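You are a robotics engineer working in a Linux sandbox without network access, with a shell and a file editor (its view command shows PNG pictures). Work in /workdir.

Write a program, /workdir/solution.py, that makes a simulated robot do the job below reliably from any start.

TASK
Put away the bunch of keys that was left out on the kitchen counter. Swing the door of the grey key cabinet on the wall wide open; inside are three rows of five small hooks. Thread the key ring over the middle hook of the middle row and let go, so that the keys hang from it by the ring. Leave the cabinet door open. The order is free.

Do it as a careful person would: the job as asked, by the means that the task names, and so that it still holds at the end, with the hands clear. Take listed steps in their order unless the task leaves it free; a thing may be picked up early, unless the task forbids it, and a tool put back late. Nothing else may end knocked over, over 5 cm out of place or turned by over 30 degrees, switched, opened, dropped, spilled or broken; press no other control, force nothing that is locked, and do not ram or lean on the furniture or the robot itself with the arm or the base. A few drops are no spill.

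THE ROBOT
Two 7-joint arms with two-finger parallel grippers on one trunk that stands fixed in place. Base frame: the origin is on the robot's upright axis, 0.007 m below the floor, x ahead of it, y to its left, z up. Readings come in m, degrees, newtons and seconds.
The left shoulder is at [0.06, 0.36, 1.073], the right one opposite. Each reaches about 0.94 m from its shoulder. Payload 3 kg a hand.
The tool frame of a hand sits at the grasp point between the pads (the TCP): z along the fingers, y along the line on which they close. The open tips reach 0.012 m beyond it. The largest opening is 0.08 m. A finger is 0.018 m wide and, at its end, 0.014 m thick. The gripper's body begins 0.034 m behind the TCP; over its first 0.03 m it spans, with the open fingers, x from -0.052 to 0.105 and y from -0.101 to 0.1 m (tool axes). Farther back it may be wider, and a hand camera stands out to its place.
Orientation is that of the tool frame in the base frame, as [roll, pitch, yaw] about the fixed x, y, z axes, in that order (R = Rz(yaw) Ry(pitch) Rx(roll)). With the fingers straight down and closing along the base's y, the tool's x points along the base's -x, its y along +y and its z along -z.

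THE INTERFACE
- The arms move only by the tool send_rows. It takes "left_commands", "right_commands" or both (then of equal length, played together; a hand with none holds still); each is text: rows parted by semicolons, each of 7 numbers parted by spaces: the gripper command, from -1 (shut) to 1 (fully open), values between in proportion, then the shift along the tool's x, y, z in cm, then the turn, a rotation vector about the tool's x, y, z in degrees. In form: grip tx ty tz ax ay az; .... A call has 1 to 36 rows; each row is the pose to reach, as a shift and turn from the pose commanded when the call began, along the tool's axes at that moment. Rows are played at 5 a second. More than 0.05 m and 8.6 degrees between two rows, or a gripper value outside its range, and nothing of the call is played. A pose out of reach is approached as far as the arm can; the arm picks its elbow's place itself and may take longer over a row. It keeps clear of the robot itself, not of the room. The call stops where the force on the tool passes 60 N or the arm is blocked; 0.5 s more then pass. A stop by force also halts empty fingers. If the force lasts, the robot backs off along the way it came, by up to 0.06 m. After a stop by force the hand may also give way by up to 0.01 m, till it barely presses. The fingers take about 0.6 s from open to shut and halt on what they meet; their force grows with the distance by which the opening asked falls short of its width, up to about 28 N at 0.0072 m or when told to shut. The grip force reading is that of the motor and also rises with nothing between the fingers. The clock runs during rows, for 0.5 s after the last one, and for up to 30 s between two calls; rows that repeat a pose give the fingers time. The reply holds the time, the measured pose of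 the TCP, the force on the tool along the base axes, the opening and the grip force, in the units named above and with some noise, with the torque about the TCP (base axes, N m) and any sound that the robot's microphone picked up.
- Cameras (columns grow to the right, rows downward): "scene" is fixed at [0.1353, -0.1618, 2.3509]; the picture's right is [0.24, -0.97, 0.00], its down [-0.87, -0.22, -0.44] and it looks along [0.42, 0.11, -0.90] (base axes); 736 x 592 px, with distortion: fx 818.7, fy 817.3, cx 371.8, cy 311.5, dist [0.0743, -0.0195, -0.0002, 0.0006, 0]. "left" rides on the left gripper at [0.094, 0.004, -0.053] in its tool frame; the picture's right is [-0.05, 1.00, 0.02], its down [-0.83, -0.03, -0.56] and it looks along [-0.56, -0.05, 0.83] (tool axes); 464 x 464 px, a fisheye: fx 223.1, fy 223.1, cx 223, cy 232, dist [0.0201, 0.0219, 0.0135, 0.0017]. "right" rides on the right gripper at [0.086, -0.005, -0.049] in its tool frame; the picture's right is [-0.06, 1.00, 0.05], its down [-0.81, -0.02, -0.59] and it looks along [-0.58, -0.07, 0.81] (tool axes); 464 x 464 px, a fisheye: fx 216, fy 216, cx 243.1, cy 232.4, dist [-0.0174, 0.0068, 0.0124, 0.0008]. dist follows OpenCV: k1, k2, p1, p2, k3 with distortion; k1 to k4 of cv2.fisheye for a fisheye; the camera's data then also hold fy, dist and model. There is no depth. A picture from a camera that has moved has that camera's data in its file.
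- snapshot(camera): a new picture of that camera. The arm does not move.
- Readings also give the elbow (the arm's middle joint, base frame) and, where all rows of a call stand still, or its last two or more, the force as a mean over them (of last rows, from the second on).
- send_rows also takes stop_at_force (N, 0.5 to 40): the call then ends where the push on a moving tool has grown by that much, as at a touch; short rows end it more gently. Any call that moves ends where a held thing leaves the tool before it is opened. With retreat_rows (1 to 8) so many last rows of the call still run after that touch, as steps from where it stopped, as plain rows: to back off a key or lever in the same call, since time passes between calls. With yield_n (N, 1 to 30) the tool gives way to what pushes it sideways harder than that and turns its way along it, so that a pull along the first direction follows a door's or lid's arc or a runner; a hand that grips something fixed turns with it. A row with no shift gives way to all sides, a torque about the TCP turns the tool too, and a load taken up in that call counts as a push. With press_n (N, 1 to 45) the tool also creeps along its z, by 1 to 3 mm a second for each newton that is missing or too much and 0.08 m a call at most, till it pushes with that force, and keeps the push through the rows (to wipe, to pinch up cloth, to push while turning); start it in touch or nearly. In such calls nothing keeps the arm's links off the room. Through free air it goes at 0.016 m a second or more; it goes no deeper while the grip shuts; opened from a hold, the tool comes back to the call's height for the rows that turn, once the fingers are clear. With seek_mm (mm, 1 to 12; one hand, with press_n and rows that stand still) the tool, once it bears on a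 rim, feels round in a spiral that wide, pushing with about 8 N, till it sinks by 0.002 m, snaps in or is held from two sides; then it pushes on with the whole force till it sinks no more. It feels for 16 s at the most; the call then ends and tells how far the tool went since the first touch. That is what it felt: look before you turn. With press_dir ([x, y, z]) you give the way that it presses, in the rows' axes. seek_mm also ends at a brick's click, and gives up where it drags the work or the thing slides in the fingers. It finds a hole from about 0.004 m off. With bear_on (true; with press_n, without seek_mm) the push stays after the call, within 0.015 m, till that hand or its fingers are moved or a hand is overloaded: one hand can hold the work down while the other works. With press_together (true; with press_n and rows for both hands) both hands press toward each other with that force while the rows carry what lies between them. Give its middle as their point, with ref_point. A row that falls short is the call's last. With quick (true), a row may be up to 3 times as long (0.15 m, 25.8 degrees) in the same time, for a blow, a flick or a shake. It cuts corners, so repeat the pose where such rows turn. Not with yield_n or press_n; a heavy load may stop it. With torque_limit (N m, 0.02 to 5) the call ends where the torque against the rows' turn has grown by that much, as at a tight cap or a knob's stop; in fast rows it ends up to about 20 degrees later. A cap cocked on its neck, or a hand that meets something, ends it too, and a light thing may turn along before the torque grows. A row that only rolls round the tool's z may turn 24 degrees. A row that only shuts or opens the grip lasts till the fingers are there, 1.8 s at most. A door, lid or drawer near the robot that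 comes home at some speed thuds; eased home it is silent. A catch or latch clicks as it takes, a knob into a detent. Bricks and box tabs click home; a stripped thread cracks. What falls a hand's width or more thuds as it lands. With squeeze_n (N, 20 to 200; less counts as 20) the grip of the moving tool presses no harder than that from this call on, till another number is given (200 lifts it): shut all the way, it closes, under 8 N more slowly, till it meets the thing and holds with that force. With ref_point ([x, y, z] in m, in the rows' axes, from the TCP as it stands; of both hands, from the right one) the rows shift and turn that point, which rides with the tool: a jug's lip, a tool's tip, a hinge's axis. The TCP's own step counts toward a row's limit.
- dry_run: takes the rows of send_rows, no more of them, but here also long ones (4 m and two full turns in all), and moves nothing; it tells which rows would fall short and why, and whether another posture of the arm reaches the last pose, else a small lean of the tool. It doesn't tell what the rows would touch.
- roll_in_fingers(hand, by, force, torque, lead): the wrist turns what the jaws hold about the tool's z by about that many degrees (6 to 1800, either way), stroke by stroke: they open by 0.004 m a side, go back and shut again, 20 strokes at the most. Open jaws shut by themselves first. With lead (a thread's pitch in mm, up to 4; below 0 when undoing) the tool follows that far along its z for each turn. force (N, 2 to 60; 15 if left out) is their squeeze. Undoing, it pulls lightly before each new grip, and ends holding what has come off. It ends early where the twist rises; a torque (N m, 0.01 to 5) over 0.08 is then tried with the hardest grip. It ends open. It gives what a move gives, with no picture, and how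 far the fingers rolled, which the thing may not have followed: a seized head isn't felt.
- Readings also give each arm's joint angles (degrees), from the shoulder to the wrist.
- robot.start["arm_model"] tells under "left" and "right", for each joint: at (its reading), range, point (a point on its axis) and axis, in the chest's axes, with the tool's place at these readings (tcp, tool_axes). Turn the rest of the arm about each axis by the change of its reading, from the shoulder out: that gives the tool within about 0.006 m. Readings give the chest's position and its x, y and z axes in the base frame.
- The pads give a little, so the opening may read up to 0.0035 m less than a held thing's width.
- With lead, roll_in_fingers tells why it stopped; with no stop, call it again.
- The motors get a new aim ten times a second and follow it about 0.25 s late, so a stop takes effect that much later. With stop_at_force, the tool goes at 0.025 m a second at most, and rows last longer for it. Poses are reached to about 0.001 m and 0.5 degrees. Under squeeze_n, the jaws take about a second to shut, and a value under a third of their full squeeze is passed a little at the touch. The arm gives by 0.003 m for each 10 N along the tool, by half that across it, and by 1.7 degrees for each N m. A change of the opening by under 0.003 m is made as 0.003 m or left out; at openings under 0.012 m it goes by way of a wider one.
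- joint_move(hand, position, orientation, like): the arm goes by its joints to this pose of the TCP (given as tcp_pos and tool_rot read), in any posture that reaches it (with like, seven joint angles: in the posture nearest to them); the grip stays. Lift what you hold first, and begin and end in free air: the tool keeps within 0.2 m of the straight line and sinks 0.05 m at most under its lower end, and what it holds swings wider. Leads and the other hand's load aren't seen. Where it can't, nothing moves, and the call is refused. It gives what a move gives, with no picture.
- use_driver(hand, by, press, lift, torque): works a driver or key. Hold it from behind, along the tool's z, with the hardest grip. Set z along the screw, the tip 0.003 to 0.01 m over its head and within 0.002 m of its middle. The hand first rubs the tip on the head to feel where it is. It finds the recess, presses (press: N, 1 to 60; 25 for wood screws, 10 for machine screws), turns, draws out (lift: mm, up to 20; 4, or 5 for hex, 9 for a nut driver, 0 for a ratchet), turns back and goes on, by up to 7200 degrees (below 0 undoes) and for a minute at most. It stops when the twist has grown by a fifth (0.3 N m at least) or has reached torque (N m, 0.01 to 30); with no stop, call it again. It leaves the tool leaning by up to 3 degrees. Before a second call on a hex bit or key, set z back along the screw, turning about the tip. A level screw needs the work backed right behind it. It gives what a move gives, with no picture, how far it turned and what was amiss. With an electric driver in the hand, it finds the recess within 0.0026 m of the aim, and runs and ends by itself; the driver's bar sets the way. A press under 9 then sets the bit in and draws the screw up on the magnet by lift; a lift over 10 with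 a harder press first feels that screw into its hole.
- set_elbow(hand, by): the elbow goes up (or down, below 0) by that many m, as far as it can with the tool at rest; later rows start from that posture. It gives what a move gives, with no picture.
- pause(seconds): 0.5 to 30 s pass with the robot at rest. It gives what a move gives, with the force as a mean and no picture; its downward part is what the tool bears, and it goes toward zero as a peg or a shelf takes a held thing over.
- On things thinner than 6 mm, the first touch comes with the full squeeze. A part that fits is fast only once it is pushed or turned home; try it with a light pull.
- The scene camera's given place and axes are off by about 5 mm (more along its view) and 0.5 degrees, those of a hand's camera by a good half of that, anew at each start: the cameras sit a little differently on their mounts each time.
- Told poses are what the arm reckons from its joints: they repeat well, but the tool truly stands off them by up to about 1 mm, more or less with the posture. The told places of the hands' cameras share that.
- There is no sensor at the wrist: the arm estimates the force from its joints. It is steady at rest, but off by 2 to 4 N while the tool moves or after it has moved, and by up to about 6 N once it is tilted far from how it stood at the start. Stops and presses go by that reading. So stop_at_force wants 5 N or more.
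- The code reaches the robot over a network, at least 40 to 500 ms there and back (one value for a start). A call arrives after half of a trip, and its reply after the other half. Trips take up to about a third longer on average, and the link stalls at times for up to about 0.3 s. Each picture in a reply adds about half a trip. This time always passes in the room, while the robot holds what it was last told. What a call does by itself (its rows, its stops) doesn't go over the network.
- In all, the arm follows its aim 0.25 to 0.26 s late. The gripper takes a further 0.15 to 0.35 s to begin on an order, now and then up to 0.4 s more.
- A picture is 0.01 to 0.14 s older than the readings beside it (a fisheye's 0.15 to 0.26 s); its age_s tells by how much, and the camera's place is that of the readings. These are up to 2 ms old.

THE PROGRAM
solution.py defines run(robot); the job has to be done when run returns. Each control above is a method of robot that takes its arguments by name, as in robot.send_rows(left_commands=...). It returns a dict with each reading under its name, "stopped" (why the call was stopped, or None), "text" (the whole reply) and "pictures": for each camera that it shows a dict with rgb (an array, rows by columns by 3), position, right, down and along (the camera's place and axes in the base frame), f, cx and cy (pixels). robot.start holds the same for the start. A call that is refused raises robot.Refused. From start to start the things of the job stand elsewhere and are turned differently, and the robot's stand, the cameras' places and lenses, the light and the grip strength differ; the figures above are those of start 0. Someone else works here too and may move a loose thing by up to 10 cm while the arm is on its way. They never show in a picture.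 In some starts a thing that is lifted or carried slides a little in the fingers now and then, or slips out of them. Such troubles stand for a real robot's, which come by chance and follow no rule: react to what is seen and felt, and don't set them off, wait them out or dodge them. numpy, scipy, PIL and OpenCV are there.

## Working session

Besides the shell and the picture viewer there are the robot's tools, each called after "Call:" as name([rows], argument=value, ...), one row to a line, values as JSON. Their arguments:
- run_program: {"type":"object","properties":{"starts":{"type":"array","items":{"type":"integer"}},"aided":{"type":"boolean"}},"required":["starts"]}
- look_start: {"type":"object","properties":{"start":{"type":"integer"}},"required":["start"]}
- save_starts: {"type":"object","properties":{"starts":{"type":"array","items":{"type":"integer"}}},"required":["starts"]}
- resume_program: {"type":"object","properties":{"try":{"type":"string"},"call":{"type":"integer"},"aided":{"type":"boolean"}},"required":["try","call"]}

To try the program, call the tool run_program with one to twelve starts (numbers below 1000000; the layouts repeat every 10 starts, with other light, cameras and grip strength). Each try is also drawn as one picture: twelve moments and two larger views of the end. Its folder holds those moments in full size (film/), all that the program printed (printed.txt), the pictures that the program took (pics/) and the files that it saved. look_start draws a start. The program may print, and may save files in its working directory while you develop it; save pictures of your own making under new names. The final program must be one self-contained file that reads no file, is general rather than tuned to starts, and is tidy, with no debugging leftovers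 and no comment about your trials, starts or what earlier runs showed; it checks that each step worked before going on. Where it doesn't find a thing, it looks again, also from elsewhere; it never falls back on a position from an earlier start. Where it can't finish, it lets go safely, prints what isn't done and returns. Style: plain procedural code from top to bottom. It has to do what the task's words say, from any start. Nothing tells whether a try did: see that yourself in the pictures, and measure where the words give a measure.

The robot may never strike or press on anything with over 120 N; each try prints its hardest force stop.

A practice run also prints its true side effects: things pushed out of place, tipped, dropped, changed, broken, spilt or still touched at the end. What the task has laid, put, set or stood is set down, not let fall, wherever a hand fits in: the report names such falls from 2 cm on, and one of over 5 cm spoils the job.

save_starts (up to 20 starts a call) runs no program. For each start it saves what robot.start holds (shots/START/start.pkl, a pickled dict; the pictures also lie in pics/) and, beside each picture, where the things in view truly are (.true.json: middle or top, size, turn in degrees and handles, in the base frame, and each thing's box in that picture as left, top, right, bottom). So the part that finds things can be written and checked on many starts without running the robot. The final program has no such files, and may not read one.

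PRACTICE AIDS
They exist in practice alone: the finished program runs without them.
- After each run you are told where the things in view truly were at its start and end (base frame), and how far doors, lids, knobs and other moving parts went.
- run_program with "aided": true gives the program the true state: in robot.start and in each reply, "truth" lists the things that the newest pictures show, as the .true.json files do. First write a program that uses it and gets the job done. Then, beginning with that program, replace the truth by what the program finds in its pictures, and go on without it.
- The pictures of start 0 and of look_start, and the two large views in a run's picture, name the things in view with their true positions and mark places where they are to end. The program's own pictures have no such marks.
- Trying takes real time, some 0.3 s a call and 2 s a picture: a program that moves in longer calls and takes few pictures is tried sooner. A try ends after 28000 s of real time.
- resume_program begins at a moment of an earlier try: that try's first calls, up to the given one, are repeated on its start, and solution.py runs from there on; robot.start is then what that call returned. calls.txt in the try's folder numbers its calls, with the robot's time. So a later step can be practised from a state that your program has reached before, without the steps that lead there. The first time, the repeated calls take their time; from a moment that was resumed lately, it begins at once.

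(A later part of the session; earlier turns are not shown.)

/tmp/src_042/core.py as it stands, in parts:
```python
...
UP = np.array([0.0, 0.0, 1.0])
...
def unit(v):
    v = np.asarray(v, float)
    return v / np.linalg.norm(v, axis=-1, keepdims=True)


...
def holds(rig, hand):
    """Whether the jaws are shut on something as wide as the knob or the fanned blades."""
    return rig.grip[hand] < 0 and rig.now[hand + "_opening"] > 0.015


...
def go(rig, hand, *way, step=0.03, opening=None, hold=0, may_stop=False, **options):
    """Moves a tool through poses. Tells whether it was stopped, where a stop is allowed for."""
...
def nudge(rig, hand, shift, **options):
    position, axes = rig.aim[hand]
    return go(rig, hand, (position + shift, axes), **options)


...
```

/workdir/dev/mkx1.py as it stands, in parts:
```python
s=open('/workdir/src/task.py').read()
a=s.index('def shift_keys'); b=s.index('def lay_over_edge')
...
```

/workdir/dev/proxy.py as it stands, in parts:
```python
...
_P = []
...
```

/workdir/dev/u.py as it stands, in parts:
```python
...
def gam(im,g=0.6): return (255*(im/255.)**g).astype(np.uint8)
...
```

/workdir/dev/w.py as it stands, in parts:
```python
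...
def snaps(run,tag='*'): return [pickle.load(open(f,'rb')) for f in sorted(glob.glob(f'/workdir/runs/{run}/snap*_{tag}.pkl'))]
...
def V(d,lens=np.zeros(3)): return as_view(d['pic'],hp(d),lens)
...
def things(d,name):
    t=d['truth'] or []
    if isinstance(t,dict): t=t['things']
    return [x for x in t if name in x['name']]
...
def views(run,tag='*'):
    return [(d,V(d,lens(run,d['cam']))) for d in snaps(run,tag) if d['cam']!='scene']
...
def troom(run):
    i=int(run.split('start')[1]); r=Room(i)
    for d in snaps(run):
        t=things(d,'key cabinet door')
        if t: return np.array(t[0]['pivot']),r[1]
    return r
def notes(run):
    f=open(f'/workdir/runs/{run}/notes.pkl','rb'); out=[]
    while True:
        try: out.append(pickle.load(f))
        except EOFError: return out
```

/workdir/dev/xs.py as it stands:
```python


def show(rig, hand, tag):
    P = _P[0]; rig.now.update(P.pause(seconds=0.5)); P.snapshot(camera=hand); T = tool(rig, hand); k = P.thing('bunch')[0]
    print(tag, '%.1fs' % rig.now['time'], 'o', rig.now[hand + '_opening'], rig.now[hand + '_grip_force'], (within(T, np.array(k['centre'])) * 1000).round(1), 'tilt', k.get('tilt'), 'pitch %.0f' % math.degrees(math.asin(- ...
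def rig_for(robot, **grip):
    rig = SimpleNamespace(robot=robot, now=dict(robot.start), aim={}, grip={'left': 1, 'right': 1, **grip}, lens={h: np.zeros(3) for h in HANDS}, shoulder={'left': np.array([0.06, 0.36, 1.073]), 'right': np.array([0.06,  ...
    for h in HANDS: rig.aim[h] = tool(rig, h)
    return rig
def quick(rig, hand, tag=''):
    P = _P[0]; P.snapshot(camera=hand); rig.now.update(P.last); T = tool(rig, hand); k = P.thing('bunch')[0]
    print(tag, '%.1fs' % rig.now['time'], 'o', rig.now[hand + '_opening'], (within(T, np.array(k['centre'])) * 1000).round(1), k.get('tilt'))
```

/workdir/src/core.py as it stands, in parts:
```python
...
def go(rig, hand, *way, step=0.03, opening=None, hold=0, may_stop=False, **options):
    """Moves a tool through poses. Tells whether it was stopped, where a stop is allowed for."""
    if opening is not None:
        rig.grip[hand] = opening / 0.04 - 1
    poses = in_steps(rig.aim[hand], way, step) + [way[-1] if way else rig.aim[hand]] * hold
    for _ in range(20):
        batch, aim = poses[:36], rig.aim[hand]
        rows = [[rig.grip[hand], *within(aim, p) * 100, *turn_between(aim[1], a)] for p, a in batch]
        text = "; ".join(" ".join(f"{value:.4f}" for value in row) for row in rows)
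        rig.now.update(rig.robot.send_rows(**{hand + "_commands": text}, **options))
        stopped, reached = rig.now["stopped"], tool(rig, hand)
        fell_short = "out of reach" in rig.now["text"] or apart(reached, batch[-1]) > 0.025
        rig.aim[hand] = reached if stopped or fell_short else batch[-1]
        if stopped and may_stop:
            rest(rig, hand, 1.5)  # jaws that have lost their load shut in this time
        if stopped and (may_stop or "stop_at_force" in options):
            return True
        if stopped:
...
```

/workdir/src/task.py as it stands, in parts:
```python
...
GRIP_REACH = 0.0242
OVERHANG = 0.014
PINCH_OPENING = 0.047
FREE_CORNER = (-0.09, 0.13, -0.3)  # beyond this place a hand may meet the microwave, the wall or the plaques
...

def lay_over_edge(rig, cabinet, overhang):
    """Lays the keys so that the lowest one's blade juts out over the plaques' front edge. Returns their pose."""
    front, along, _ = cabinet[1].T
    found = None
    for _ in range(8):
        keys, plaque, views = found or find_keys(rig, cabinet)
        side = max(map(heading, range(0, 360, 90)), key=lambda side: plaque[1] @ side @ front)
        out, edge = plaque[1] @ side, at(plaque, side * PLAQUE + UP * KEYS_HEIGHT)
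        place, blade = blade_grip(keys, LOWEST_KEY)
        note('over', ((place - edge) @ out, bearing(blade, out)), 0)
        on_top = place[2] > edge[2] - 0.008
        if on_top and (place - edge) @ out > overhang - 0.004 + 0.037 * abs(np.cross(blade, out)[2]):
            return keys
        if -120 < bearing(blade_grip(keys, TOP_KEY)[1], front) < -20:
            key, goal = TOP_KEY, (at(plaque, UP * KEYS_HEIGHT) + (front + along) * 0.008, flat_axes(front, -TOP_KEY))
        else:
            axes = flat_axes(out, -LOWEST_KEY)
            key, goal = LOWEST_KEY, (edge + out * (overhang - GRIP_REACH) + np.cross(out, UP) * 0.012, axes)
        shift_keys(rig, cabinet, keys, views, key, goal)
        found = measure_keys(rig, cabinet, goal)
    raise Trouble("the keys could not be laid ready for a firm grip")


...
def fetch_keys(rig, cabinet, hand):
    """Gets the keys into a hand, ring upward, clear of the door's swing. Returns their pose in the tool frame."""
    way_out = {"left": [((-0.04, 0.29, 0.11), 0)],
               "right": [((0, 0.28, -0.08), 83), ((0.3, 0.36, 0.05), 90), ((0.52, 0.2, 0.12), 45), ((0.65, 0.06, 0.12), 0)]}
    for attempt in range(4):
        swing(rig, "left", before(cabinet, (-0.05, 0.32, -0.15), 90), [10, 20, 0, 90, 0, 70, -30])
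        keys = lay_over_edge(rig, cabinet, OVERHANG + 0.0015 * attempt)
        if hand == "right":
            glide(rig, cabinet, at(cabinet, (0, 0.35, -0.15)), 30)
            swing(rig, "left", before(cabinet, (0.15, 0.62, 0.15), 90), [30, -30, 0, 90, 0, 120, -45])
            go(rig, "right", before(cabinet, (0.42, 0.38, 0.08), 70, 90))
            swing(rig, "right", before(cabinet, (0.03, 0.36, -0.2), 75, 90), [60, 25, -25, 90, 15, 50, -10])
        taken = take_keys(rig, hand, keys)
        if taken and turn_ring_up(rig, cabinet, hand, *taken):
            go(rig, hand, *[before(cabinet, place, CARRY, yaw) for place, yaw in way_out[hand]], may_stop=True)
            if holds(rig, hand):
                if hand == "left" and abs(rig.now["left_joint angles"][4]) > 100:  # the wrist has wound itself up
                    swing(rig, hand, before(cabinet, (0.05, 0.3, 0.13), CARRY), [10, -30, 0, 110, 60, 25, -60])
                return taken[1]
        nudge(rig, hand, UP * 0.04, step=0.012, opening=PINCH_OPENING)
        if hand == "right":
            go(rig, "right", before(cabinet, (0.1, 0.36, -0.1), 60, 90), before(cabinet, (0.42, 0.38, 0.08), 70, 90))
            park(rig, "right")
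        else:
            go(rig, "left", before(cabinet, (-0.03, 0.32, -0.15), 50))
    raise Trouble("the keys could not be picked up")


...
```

Call:
resume_program(try="runs/045_start62", call=55, aided=true)

```text
start 62: the program ran to its end; ended at 131 s after 15 calls; force stops 0; side effects: house keys is still touched; picture: runs/048_start62/film.png
truly, at the start (base frame, m): key cabinet door middle [0.714, -0.059, 1.301], turned to 14.3 degrees (shut 0.0, open 105.0); bunch of keys middle [0.737, 0.274, 0.938], turned -38.0 degrees
truly, at the end (base frame, m): key cabinet door middle [0.687, 0.029, 1.301], turned to 50.3 degrees (shut 0.0, open 105.0); bunch of keys middle [0.703, 0.265, 0.969], turned -111.0 degrees; middle third key hook top [0.775, -0.119, 1.31], turned -133.0 degrees; blank pine plaque middle [0.732, 0.272, 0.931], turned -54.0 degrees; blank pine plaque middle [0.733, 0.272, 0.923], turned -54.0 degrees; blank pine plaque middle [0.732, 0.272, 0.915], turned 126.0 degrees; microwave door middle [0.821, 0.38, 1.062], turned to 0.0 degrees (shut 0.0, open 100.0); microwave stop button middle [0.972, 0.216, 0.96], slid to -0.0 (shut 0.0, open 0.002); microwave time dial middle [0.982, 0.194, 1.068], turned to -0.0 degrees (shut 0.0, open 330.0); teaspoon middle [0.521, 0.556, 0.918], turned 80.0 degrees; microwave turntable middle [0.952, 0.506, 0.959], turned to 0.0 degrees (shut 0.0, open 90.0); coffee machine switch middle [0.688, 0.64, 0.929], turned to -7.0 degrees (shut -7.0, open 7.0)
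truly, parts that move: key cabinet door turns from 0 (shut) to 105 (open) degrees: 14.3 at the start, 14.3 to 50.3 on the way, 50.3 at the end; microwave door turns from 0 (shut) to 100 (open) degrees: 0 at the start, 0 to 0 on the way, 0 at the end; microwave stop button slides from 0 (shut) to 2 (open) mm: -0 at the start, -0 to -0 on the way, -0 at the end; microwave time dial turns from 0 (shut) to 330 (open) degrees: -0 at the start, -0 to -0 on the way, -0 at the end; microwave turntable turns from 0 (shut) to 90 (open) degrees: 0 at the start, 0 to 0 on the way, 0 at the end; coffee machine switch turns from -7 (shut) to 7 (open) degrees: -7 at the start, -7 to -7 on the way, -7 at the end; right counter cupboard door turns from 0 (shut) to 94 (open) degrees: 0 at the start, 0 to 0 on the way, 0 at the end
False
 120.8s o 0.0355 [-25.    2.8   2.9] 0
 120.8s o 0.0355 [-25.    2.8   2.9] 0
 120.8s o 0.0355 [-25.    2.8   2.9] 0
 120.8s o 0.0355 [-25.    2.8   2.9] 0
 120.8s o 0.0355 [-25.    2.8   2.9] 0
 120.8s o 0.0355 [-25.    2.8   2.9] 0
 120.8s o 0.0355 [-25.    2.8   2.9] 0
 120.8s o 0.0355 [-25.    2.8   2.9] 0
 120.8s o 0.0355 [-25.    2.8   2.9] 0
 120.8s o 0.0355 [-25.    2.8   2.9] 0
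 120.8s o 0.0355 [-25.    2.8   2.9] 0
 120.8s o 0.0355 [-25.    2.8   2.9] 0
 120.8s o 0.0355 [-25.    2.8   2.9] 0
 120.8s o 0.0355 [-25.    2.8   2.9] 0
cpu 0
```

```bash
cd /workdir && for r in runs/04[0125]_*; do echo -n "${r##*start}: "; grep -A1 "# grip" $r/log.txt | grep -oE " o [0-9.]+ [0-9.]+ q" | tr -d 'q\n'; echo -n " | "; done; cat > dev/x2.py <<'EOF'
def run(robot):
    h = 'left'; rig = rig_for(robot, left=-1); P = _P[0]
    p, R = rig.aim[h]; blade = unit(R[:, 0] * (1, 1, 0))
    s = go(rig, h, (p + UP * 0.03, R), step=0.04, may_stop=True); print(s)
    for i in range(3): show(rig, h, 'still')
    for i in range(6):
        s = nudge(rig, h, -blade * 0.006, may_stop=True); show(rig, h, 'moved %s' % s)
        if not holds(rig, h): break
    P.snapshot(camera='scene')
EOF
dev/mk dev/xs.py dev/x2.py
```

```text
13:  o 0.0352 27.6  | 29:  o 0.0356 28.1  | 37:  o 0.0475 0.1  o 0.0475 0.0  o 0.0354 27.6  | 38:  o 0.0353 26.7  | 37:  o 0.0352 27.3  | 38:  o 0.0353 27.2  | 40:  o 0.0357 27.6  | 41:  o 0.0355 27.5  | 42:  o 0.0357 29.6  | 43:  o 0.0354 28.2  | 44:  o 0.0354 24.8  | 45:  o 0.0354 30.5  | 46:  o 0.0352 26.6  | 47:  o 0.0353 27.6  | 48:  o 0.0355 26.8  | 49:  o 0.0356 29.7  | 61:  o 0.0354 30.6  o 0.0354 30.6  | 62:  o 0.0355 25.6  o 0.0358 26.2  o 0.0355 25.5  o 0.0355 26.1  | 65:  o 0.0357 29.4  | 66:  o 0.0354 27.2  | 975 solution.py
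```

Call:
resume_program(try="runs/045_start62", call=55, aided=true)

```text
start 62: the program ran to its end; ended at 148 s after 26 calls; force stops 0; side effects: house keys is still touched; picture: runs/049_start62/film.png
truly, at the start (base frame, m): key cabinet door middle [0.714, -0.059, 1.301], turned to 14.3 degrees (shut 0.0, open 105.0); bunch of keys middle [0.737, 0.274, 0.938], turned -38.0 degrees
truly, at the end (base frame, m): key cabinet door middle [0.687, 0.029, 1.301], turned to 50.3 degrees (shut 0.0, open 105.0); bunch of keys middle [0.732, 0.288, 0.967], turned -112.0 degrees; middle third key hook top [0.775, -0.119, 1.31], turned -133.0 degrees; blank pine plaque middle [0.732, 0.272, 0.931], turned -54.0 degrees; blank pine plaque middle [0.733, 0.272, 0.923], turned -54.0 degrees; blank pine plaque middle [0.732, 0.272, 0.915], turned 126.0 degrees; microwave door middle [0.821, 0.38, 1.062], turned to 0.0 degrees (shut 0.0, open 100.0); microwave stop button middle [0.972, 0.216, 0.96], slid to -0.0 (shut 0.0, open 0.002); microwave time dial middle [0.982, 0.194, 1.068], turned to -0.0 degrees (shut 0.0, open 330.0); microwave start button middle [1.004, 0.186, 0.96], slid to -0.0 (shut 0.0, open 0.002); microwave turntable middle [0.952, 0.506, 0.959], turned to 0.0 degrees (shut 0.0, open 90.0); teaspoon middle [0.521, 0.556, 0.918], turned 80.0 degrees; coffee machine switch middle [0.688, 0.64, 0.929], turned to -7.0 degrees (shut -7.0, open 7.0)
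truly, parts that move: key cabinet door turns from 0 (shut) to 105 (open) degrees: 14.3 at the start, 14.3 to 50.3 on the way, 50.3 at the end; microwave door turns from 0 (shut) to 100 (open) degrees: 0 at the start, 0 to 0 on the way, 0 at the end; microwave stop button slides from 0 (shut) to 2 (open) mm: -0 at the start, -0 to -0 on the way, -0 at the end; microwave time dial turns from 0 (shut) to 330 (open) degrees: -0 at the start, -0 to -0 on the way, -0 at the end; microwave turntable turns from 0 (shut) to 90 (open) degrees: 0 at the start, 0 to 0 on the way, 0 at the end; coffee machine switch turns from -7 (shut) to 7 (open) degrees: -7 at the start, -7 to -7 on the way, -7 at the end; right counter cupboard door turns from 0 (shut) to 94 (open) degrees: 0 at the start, 0 to 0 on the way, 0 at the end; microwave start button slides from 0 (shut) to 2 (open) mm: -0 at the start, -0 to -0 on the way, -0 at the end
False
still 122.4s o 0.0355 25.2 [-25.    2.8   2.4] tilt 0 pitch 90 
still 124.5s o 0.0355 25.3 [-25.    2.8   2.4] tilt 0 pitch 90 
still 126.6s o 0.0355 25.8 [-25.    2.8   2.4] tilt 0 pitch 90 
moved False 129.8s o 0.0355 24.9 [-25.9   2.9   2.4] tilt 0 pitch 90 
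moved False 133.0s o 0.0355 25.0 [-25.5   2.9   2.4] tilt 0 pitch 90 
moved False 136.4s o 0.0355 24.5 [-25.9   2.3   3.5] tilt 5 pitch 90 
moved False 139.6s o 0.0355 25.1 [-26.2   2.1   3.3] tilt 5 pitch 90 
moved False 143.0s o 0.0355 24.9 [-25.9   2.4   3.3] tilt 4 pitch 90 
moved False 146.2s o 0.0355 25.0 [-25.6   2.1   4.2] tilt 4 pitch 90 
cpu 0
```

```bash
cd /workdir && cat > dev/x2.py <<'EOF'
def run(robot):
    h = 'left'; rig = rig_for(robot, left=0.047/0.04-1); P = _P[0]
    p, R = rig.aim[h]; blade = unit(R[:, 0] * (1, 1, 0))
    nudge(rig, h, -UP * 0.005, step=0.002)
    go(rig, h, opening=0, hold=7, squeeze_n=30)
    show(rig, h, 'shut')
    nudge(rig, h, UP * 0.01, step=0.003, may_stop=True)
    s = go(rig, h, (p + UP * 0.0175 - blade * 0.035, R), step=0.01, may_stop=True)
    for i in range(4): show(rig, h, 'still %s' % s)
EOF
dev/mk dev/xs.py dev/x2.py
```

```text
975 solution.py
```

Call:
resume_program(try="runs/045_start62", call=54, aided=true)

```text
start 62: the program ran to its end; ended at 138 s after 15 calls; force stops 0; side effects: the hand isn't clear of house keys; picture: runs/050_start62/film.png
truly, at the start (base frame, m): key cabinet door middle [0.714, -0.059, 1.301], turned to 14.3 degrees (shut 0.0, open 105.0); bunch of keys middle [0.737, 0.274, 0.938], turned -38.0 degrees
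truly, at the end (base frame, m): key cabinet door middle [0.687, 0.029, 1.301], turned to 50.3 degrees (shut 0.0, open 105.0); bunch of keys middle [0.712, 0.272, 0.938], turned -108.0 degrees; middle third key hook top [0.775, -0.119, 1.31], turned -133.0 degrees; blank pine plaque middle [0.732, 0.272, 0.931], turned -54.0 degrees; blank pine plaque middle [0.733, 0.272, 0.923], turned -54.0 degrees; blank pine plaque middle [0.732, 0.272, 0.915], turned 126.0 degrees; microwave door middle [0.821, 0.38, 1.062], turned to 0.0 degrees (shut 0.0, open 100.0); microwave stop button middle [0.972, 0.216, 0.96], slid to -0.0 (shut 0.0, open 0.002); microwave time dial middle [0.982, 0.194, 1.068], turned to -0.0 degrees (shut 0.0, open 330.0); microwave turntable middle [0.952, 0.506, 0.959], turned to 0.0 degrees (shut 0.0, open 90.0); teaspoon middle [0.521, 0.556, 0.918], turned 80.0 degrees; coffee machine switch middle [0.688, 0.64, 0.929], turned to -7.0 degrees (shut -7.0, open 7.0); right counter cupboard door middle [0.748, 0.217, 0.516], turned to 0.0 degrees (shut 0.0, open 94.0)
truly, parts that move: key cabinet door turns from 0 (shut) to 105 (open) degrees: 14.3 at the start, 14.3 to 50.3 on the way, 50.3 at the end; microwave door turns from 0 (shut) to 100 (open) degrees: 0 at the start, 0 to 0 on the way, 0 at the end; microwave time dial turns from 0 (shut) to 330 (open) degrees: -0 at the start, -0 to -0 on the way, -0 at the end; microwave stop button slides from 0 (shut) to 2 (open) mm: -0 at the start, -0 to -0 on the way, -0 at the end; coffee machine switch turns from -7 (shut) to 7 (open) degrees: -7 at the start, -7 to -7 on the way, -7 at the end; microwave start button slides from 0 (shut) to 2 (open) mm: -0 at the start, -0 to -0 on the way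, -0 at the end; microwave turntable turns from 0 (shut) to 90 (open) degrees: 0 at the start, 0 to 0 on the way, 0 at the end; right counter cupboard door turns from 0 (shut) to 94 (open) degrees: 0 at the start, 0 to 0 on the way, 0 at the end
shut 122.6s o 0.0358 25.9 [-26.1   1.8  -1.3] tilt 0 pitch 90 
still True 130.6s o 0.0 0.0 [-5.6  2.6 20.1] tilt 0 pitch 90 
still True 132.7s o 0.0 0.1 [-5.6  2.6 20.1] tilt 0 pitch 90 
still True 134.7s o 0.0 0.1 [-5.6  2.6 20.1] tilt 0 pitch 90 
still True 136.9s o 0.0 0.1 [-5.6  2.6 20.1] tilt 0 pitch 90 
cpu 0
```

```bash
cd /workdir && python - <<'EOF'
s=open('src/task.py').read()
s=s.replace("    for attempt in range(4):\n","    for overhang in (0.014, 0.0155, 0.017) * 4:\n").replace("lay_over_edge(rig, cabinet, OVERHANG + 0.0015 * attempt)","lay_over_edge(rig, cabinet, overhang)").replace("OVERHANG = 0.014\n","")
open('src/task.py','w').write(s)
EOF
dev/mk
```

```text
953 solution.py
```

Call:
run_program(starts=[62], aided=true)

```text
start 62: the program ran to its end; ended at 188 s after 89 calls; force stops 0; side effects: none; picture: runs/051_start62/film.png
truly, at the start (base frame, m): key cabinet door middle [0.714, -0.059, 1.301], turned to 14.3 degrees (shut 0.0, open 105.0); bunch of keys middle [0.737, 0.274, 0.938], turned -38.0 degrees
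truly, at the end (base frame, m): key cabinet door middle [0.745, 0.146, 1.301], turned to 101.9 degrees (shut 0.0, open 105.0); bunch of keys middle [0.776, -0.121, 1.278], turned 143.0 degrees; middle third key hook top [0.775, -0.119, 1.31], turned -133.0 degrees
truly, parts that move: key cabinet door turns from 0 (shut) to 105 (open) degrees: 14.3 at the start, 14.3 to 101.9 on the way, 101.9 at the end; microwave door turns from 0 (shut) to 100 (open) degrees: 0 at the start, 0 to 0 on the way, 0 at the end; microwave time dial turns from 0 (shut) to 330 (open) degrees: -0 at the start, -0 to -0 on the way, -0 at the end; microwave stop button slides from 0 (shut) to 2 (open) mm: -0 at the start, -0 to -0 on the way, -0 at the end; coffee machine switch turns from -7 (shut) to 7 (open) degrees: -7 at the start, -7 to -7 on the way, -7 at the end; microwave start button slides from 0 (shut) to 2 (open) mm: -0 at the start, -0 to -0 on the way, -0 at the end; microwave turntable turns from 0 (shut) to 90 (open) degrees: 0 at the start, 0 to 0 on the way, 0 at the end; right counter cupboard door turns from 0 (shut) to 94 (open) degrees: 0 at the start, 0 to 0 on the way, 0 at the end
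cpu 17
```

```bash
cd /workdir && python dev/sm.py 051
```

```text
62 ov-40/76 P35.8/9.5 ov15/1 G35.5/2.8 held0.62[0.6,-0.4,0.1] A101(0.54) held0.61[-1.5,0.6,0.6] tug3.6 tug0.0 | l0.98 d0.65 k0.41 p0.75 c0.67 h0.61 [-101,-48,110,73,97,33,-59]
```

```bash
cd /workdir && cat > dev/mkres.py <<'EOF'
# dev/mkres.py RUN HAND -> dev/x4.py: carries on with fetch_keys from a resumed moment
import sys
exec(open('/workdir/dev/w.py').read())
run,hand=sys.argv[1:3]
R=troom(run); L=[n[2].tolist() for n in notes(run) if n[1]=='lens']
open('/workdir/dev/x4.py','w').write(f'''
def run(robot):
    rig = rig_for(robot); rig.lens = {{'right': np.array({L[0]}), 'left': np.array({L[1]})}}
    rig.grip['left'] = PINCH_OPENING / 0.04 - 1
    cabinet = np.array({R[0].tolist()}), np.array({R[1].tolist()})
    fetch_keys(rig, cabinet, {hand!r}); print('FETCHED')
    _P[0].snapshot(camera='right')
''')
EOF
python dev/mkres.py 045_start62 left && dev/mk dev/xs.py dev/x4.py
```

```text
972 solution.py
```

Call:
resume_program(try="runs/045_start62", call=217, aided=true)

```text
start 62: the program ran to its end; ended at 650 s after 98 calls; force stops 0; side effects: none; picture: runs/052_start62/film.png
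truly, at the start (base frame, m): key cabinet door middle [0.714, -0.059, 1.301], turned to 14.3 degrees (shut 0.0, open 105.0); bunch of keys middle [0.737, 0.274, 0.938], turned -38.0 degrees
truly, at the end (base frame, m): key cabinet door middle [0.687, 0.029, 1.301], turned to 50.3 degrees (shut 0.0, open 105.0); bunch of keys middle [0.666, 0.333, 0.914], turned -168.0 degrees; middle third key hook top [0.775, -0.119, 1.31], turned -133.0 degrees; blank pine plaque middle [0.731, 0.278, 0.931], turned -58.0 degrees; blank pine plaque middle [0.734, 0.271, 0.923], turned -54.0 degrees; blank pine plaque middle [0.733, 0.272, 0.915], turned 126.0 degrees; microwave door middle [0.821, 0.38, 1.062], turned to 0.0 degrees (shut 0.0, open 100.0); microwave stop button middle [0.972, 0.216, 0.96], slid to -0.0 (shut 0.0, open 0.002); microwave time dial middle [0.982, 0.194, 1.068], turned to -0.0 degrees (shut 0.0, open 330.0); microwave turntable middle [0.952, 0.506, 0.959], turned to 0.0 degrees (shut 0.0, open 90.0); teaspoon middle [0.521, 0.556, 0.918], turned 80.0 degrees; coffee machine switch middle [0.688, 0.64, 0.929], turned to -7.0 degrees (shut -7.0, open 7.0)
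truly, parts that move: key cabinet door turns from 0 (shut) to 105 (open) degrees: 14.3 at the start, 14.3 to 50.3 on the way, 50.3 at the end; microwave door turns from 0 (shut) to 100 (open) degrees: 0 at the start, 0 to 0 on the way, 0 at the end; microwave stop button slides from 0 (shut) to 2 (open) mm: -0 at the start, -0 to -0 on the way, -0 at the end; microwave time dial turns from 0 (shut) to 330 (open) degrees: -0 at the start, -0 to -0 on the way, -0 at the end; microwave turntable turns from 0 (shut) to 90 (open) degrees: 0 at the start, 0 to 0 on the way, 0 at the end; coffee machine switch turns from -7 (shut) to 7 (open) degrees: -7 at the start, -7 to -7 on the way, -7 at the end; right counter cupboard door turns from 0 (shut) to 94 (open) degrees: 0 at the start, 0 to 0 on the way, 0 at the end; coffee machine lid turns from 0 (shut) to 100 (open) degrees: -0 at the start, -0 to -0 on the way, -0 at the end
TROUBLE the keys could not be laid ready for a firm grip taken
cpu 34
```

```bash
cd /workdir && python dev/sm.py 052
```

```text
62 ov1/-51 P35.8/9.2 LOST@20:shift_keys ov11/-18 ov11/-18 ov11/-18 ov11/-18 ov11/-18 ov11/-18 ov14/-18 | k0.20 p0.52 
```

```bash
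cd /workdir && for r in 052_start62 045_start62 045_start66 045_start65; do grep -B2 -A0 "shift_keys.*left the tool" runs/$r/log.txt | grep -v "^--" | sed -E 's/ send_rows//; s/[a-z_]+\///g; s/ q \[[^]]*\]//; s/, /,/g; s/\(left hand\).*//' | cut -c1-150 | head -6; done; echo; python dev/sm.py 03 | grep -c "P3"; python dev/sm.py 03 | grep -o "P3[0-9.]*/[0-9.]* LOST" ; (python dev/sm.py 03; python dev/sm.py 040;python dev/sm.py 041;python dev/sm.py 042;python dev/sm.py 044 ) | grep -o "P3[0-9.]*/[0-9.]*" | wc -l
```

```text
19 shift_keys left t 495.1 p [0.645,0.3393,0.924] F [-0.9,0.6,-1.3] o 0.0358 16.4  
# pinch 0.00 o 0.0358 dz 9.2
20 shift_keys left t 497.4 p [0.6458,0.3373,0.9507] F [0.3,1.0,-1.4] o 0.0275 0.1 stopped in row 6 
174 shift_keys left t 354.6 p [0.7148,0.2635,0.9473] F [-1.0,0.4,0.0] o 0.0358 16.5  
# pinch 0.00 o 0.0358 dz 8.8
175 shift_keys left t 357.3 p [0.6872,0.2482,0.9506] F [-0.2,0.8,-1.4] o 0.0246 0.1 stopped in row 8 
55 shift_keys left t 100.7 p [0.6636,0.2482,0.9367] F [0.7,-0.5,0.0] o 0.0355 16.7  
# pinch 0.00 o 0.0355 dz 9.7
56 shift_keys left t 103.8 p [0.6547,0.2133,0.9392] F [1.7,-0.7,0.3] o 0.0296 0.0 stopped in row 13 
138 shift_keys left t 248.1 p [0.5571,0.3174,0.9142] F [0.0,0.1,2.0] o 0.0355 16.1  
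# pinch 0.00 o 0.0355 dz 10.3
139 shift_keys left t 249.1 p [0.5569,0.3173,0.924] F [0.9,-1.8,-0.2] o 0.0224 0.0 stopped in row 2 
84 shift_keys left t 167.7 p [0.7725,0.1391,0.9292] F [-0.8,0.6,3.1] o 0.0357 19.3  
# pinch 0.00 o 0.0357 dz 9.9
85 shift_keys left t 168.8 p [0.7722,0.1386,0.9393] F [-1.8,0.4,0.1] o 0.0239 0.0 stopped in row 3 
111 shift_keys left t 217.1 p [0.7677,0.1465,0.9295] F [-1.0,0.3,0.5] o 0.0357 19.2  
# pinch 0.00 o 0.0357 dz 10.7
112 shift_keys left t 218.6 p [0.7676,0.1469,0.9389] F [-0.8,0.3,0.1] o 0.0155 0.1 stopped in row 3 

0
34Traceback (most recent call last):
  File "/workdir/dev/sm.py", line 3, in <module>
    L=open(r+'/log.txt').read().splitlines(); out=[]; worst={}; prev=None; q=''
      ~~~~^^^^^^^^^^^^^^
FileNotFoundError: [Errno 2] No such file or directory: '/workdir/runs/030_start21/log.txt'
Traceback (most recent call last):
  File "/workdir/dev/sm.py", line 3, in <module>
    L=open(r+'/log.txt').read().splitlines(); out=[]; worst={}; prev=None; q=''
      ~~~~^^^^^^^^^^^^^^
FileNotFoundError: [Errno 2] No such file or directory: '/workdir/runs/030_start21/log.txt'
Traceback (most recent call last):
  File "/workdir/dev/sm.py", line 3, in <module>
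    L=open(r+'/log.txt').read().splitlines(); out=[]; worst={}; prev=None; q=''
      ~~~~^^^^^^^^^^^^^^
FileNotFoundError: [Errno 2] No such file or directory: '/workdir/runs/030_start21/log.txt'
```

```bash
cd /workdir && cat > /tmp/a.py <<'EOF'
exec(open('/workdir/dev/w.py').read())
VV=views('052_start62') if 0 else [(d,V(d)) for d in snaps('052_start62')]
ims=[]
for d,v in VV[2:10]:
    im=gam(v.rgb,0.7)[110:400,80:390].copy(); cv2.putText(im,d['tag'].split('/')[-1],(5,15),0,0.5,(255,255,0),1); ims.append(im); print(things(d,'bunch')[0]['centre'],things(d,'bunch')[0].get('tilt'))
cv2.imwrite('/workdir/v/a.png',np.vstack([np.hstack(ims[:4]),np.hstack(ims[4:8])])[...,::-1])
EOF
python /tmp/a.py
```

```text
[0.669, 0.335, 0.914] 0
[0.669, 0.335, 0.914] 0
[0.666, 0.333, 0.914] 0
[0.666, 0.333, 0.914] 0
[0.666, 0.333, 0.914] 0
[0.666, 0.333, 0.914] 0
[0.666, 0.333, 0.914] 0
[0.666, 0.333, 0.914] 0
```

View /workdir/v/a.png

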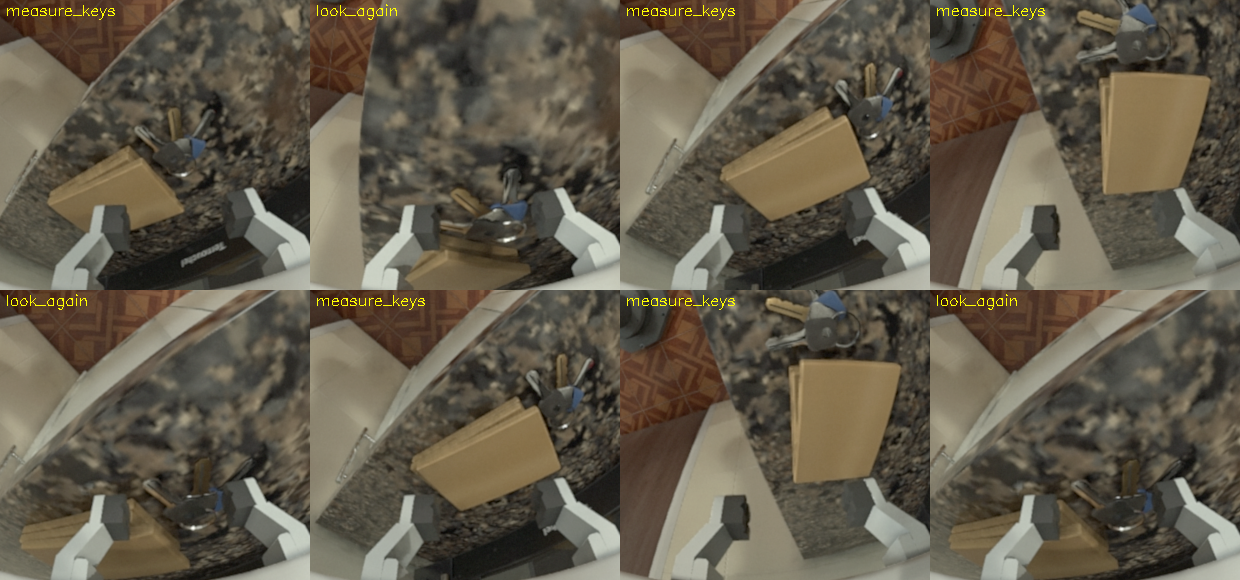

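```bash
cd /workdir && cat > dev/ks.py <<'EOF'
import sys,glob,re,numpy as np
for pat in sys.argv[1:]:
  for r in sorted(glob.glob('/workdir/runs/'+pat+'*')):
    out=[];tag='';on=not any('peek' in l for l in open(r+'/log.txt'))
    for l in open(r+'/log.txt'):
        if 'peek' in l: on=True
        if ' snap ' in l: tag=l.split('/')[-1][0].upper()
        if on and l.startswith(('# keys','# plaque')):
            w=l.split(); e=np.linalg.norm(eval(w[3])) if len(w)>3 else -1
            out.append('%s%s/%.0f'%(tag if w[1]=='keys' else 'p',w[2][1:],e))
    print(r.split('/')[-1],' '.join(out))
EOF
python dev/ks.py 045_start61 045_start65 045_start66 052; python dev/ks.py 045_start62 | cut -c1-100
```

```text
045_start61 F.37/9 M.43/2 p.41/3 L.34/1 M.61/1 p.77/1 L.61/1 L.47/1
045_start65 F.39/14 M.57/2 p.83/1 L.40/1 M.11/160 p.22/81 F.36/14 M.52/2 p.86/1 L.41/1 M.18/129 p.79/1 F.41/14 M.53/1 p.88/1 M.17/129 p.92/2 F.37/14 M.54/2 p.87/2 L.46/1 M.17/166 p.92/1 F.38/15 M.54/2 p.83/2 L.41/1 M.15/129 p.92/2 F.41/14 M.56/2 p.82/2 L.44/1 M.14/129 p.94/2 F.39/14 M.53/1 p.80/1 L.41/1 M.15/127 p.93/2 F.35/13 M.56/2 p.82/2 L.46/2 M.15/127 p.91/2
045_start66 F.40/12 M.49/1 p.49/2 L.02/55 M.17/79 p.75/1 F.53/8 M.54/1 p.44/27 L.42/1 M.16/81 p.49/22 F.53/8 M.53/2 p.31/69 F.44/11 M.52/1 p.31/68 F.40/14 M.54/2 p.40/27 L.40/1 M.17/83 p.50/22 F.52/12 M.55/1 p.43/27 L.41/1 M.17/82 p.63/2 F.54/12 M.53/1 p.43/27 L.42/1 M.17/84 p.65/2 F.53/12 M.56/1 p.41/27 L.41/0 M.16/86 p.50/22 F.50/9 M.52/1 p.34/9 F.42/12 M.50/1 p.14/58 F.34/14 M.51/1 p.44/8 L.39/1 M.18/65 p.69/2 F.52/8 M.49/2 p.44/3 L.40/2 M.12/96 p.78/4
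052_start62 F.40/12 M.54/0 p.52/2 L.50/1 M.34/12 p.85/2 L.20/12 M.37/12 p.83/1 L.24/12 M.35/12 p.86/2 L.23/12 M.36/12 p.86/1 L.21/12 M.38/12 p.87/1 L.21/12 M.38/12 p.86/1 L.20/12 M.37/12 p.81/2 L.21/12 M.36/12 p.87/1
045_start62 F.42/9 M.65/1 p.85/1 L.45/1 M.61/1 p.73/1 L.64/1 L.54/1 F.43/9 M.62/1 p.82/1 L.44/0 M.63
```

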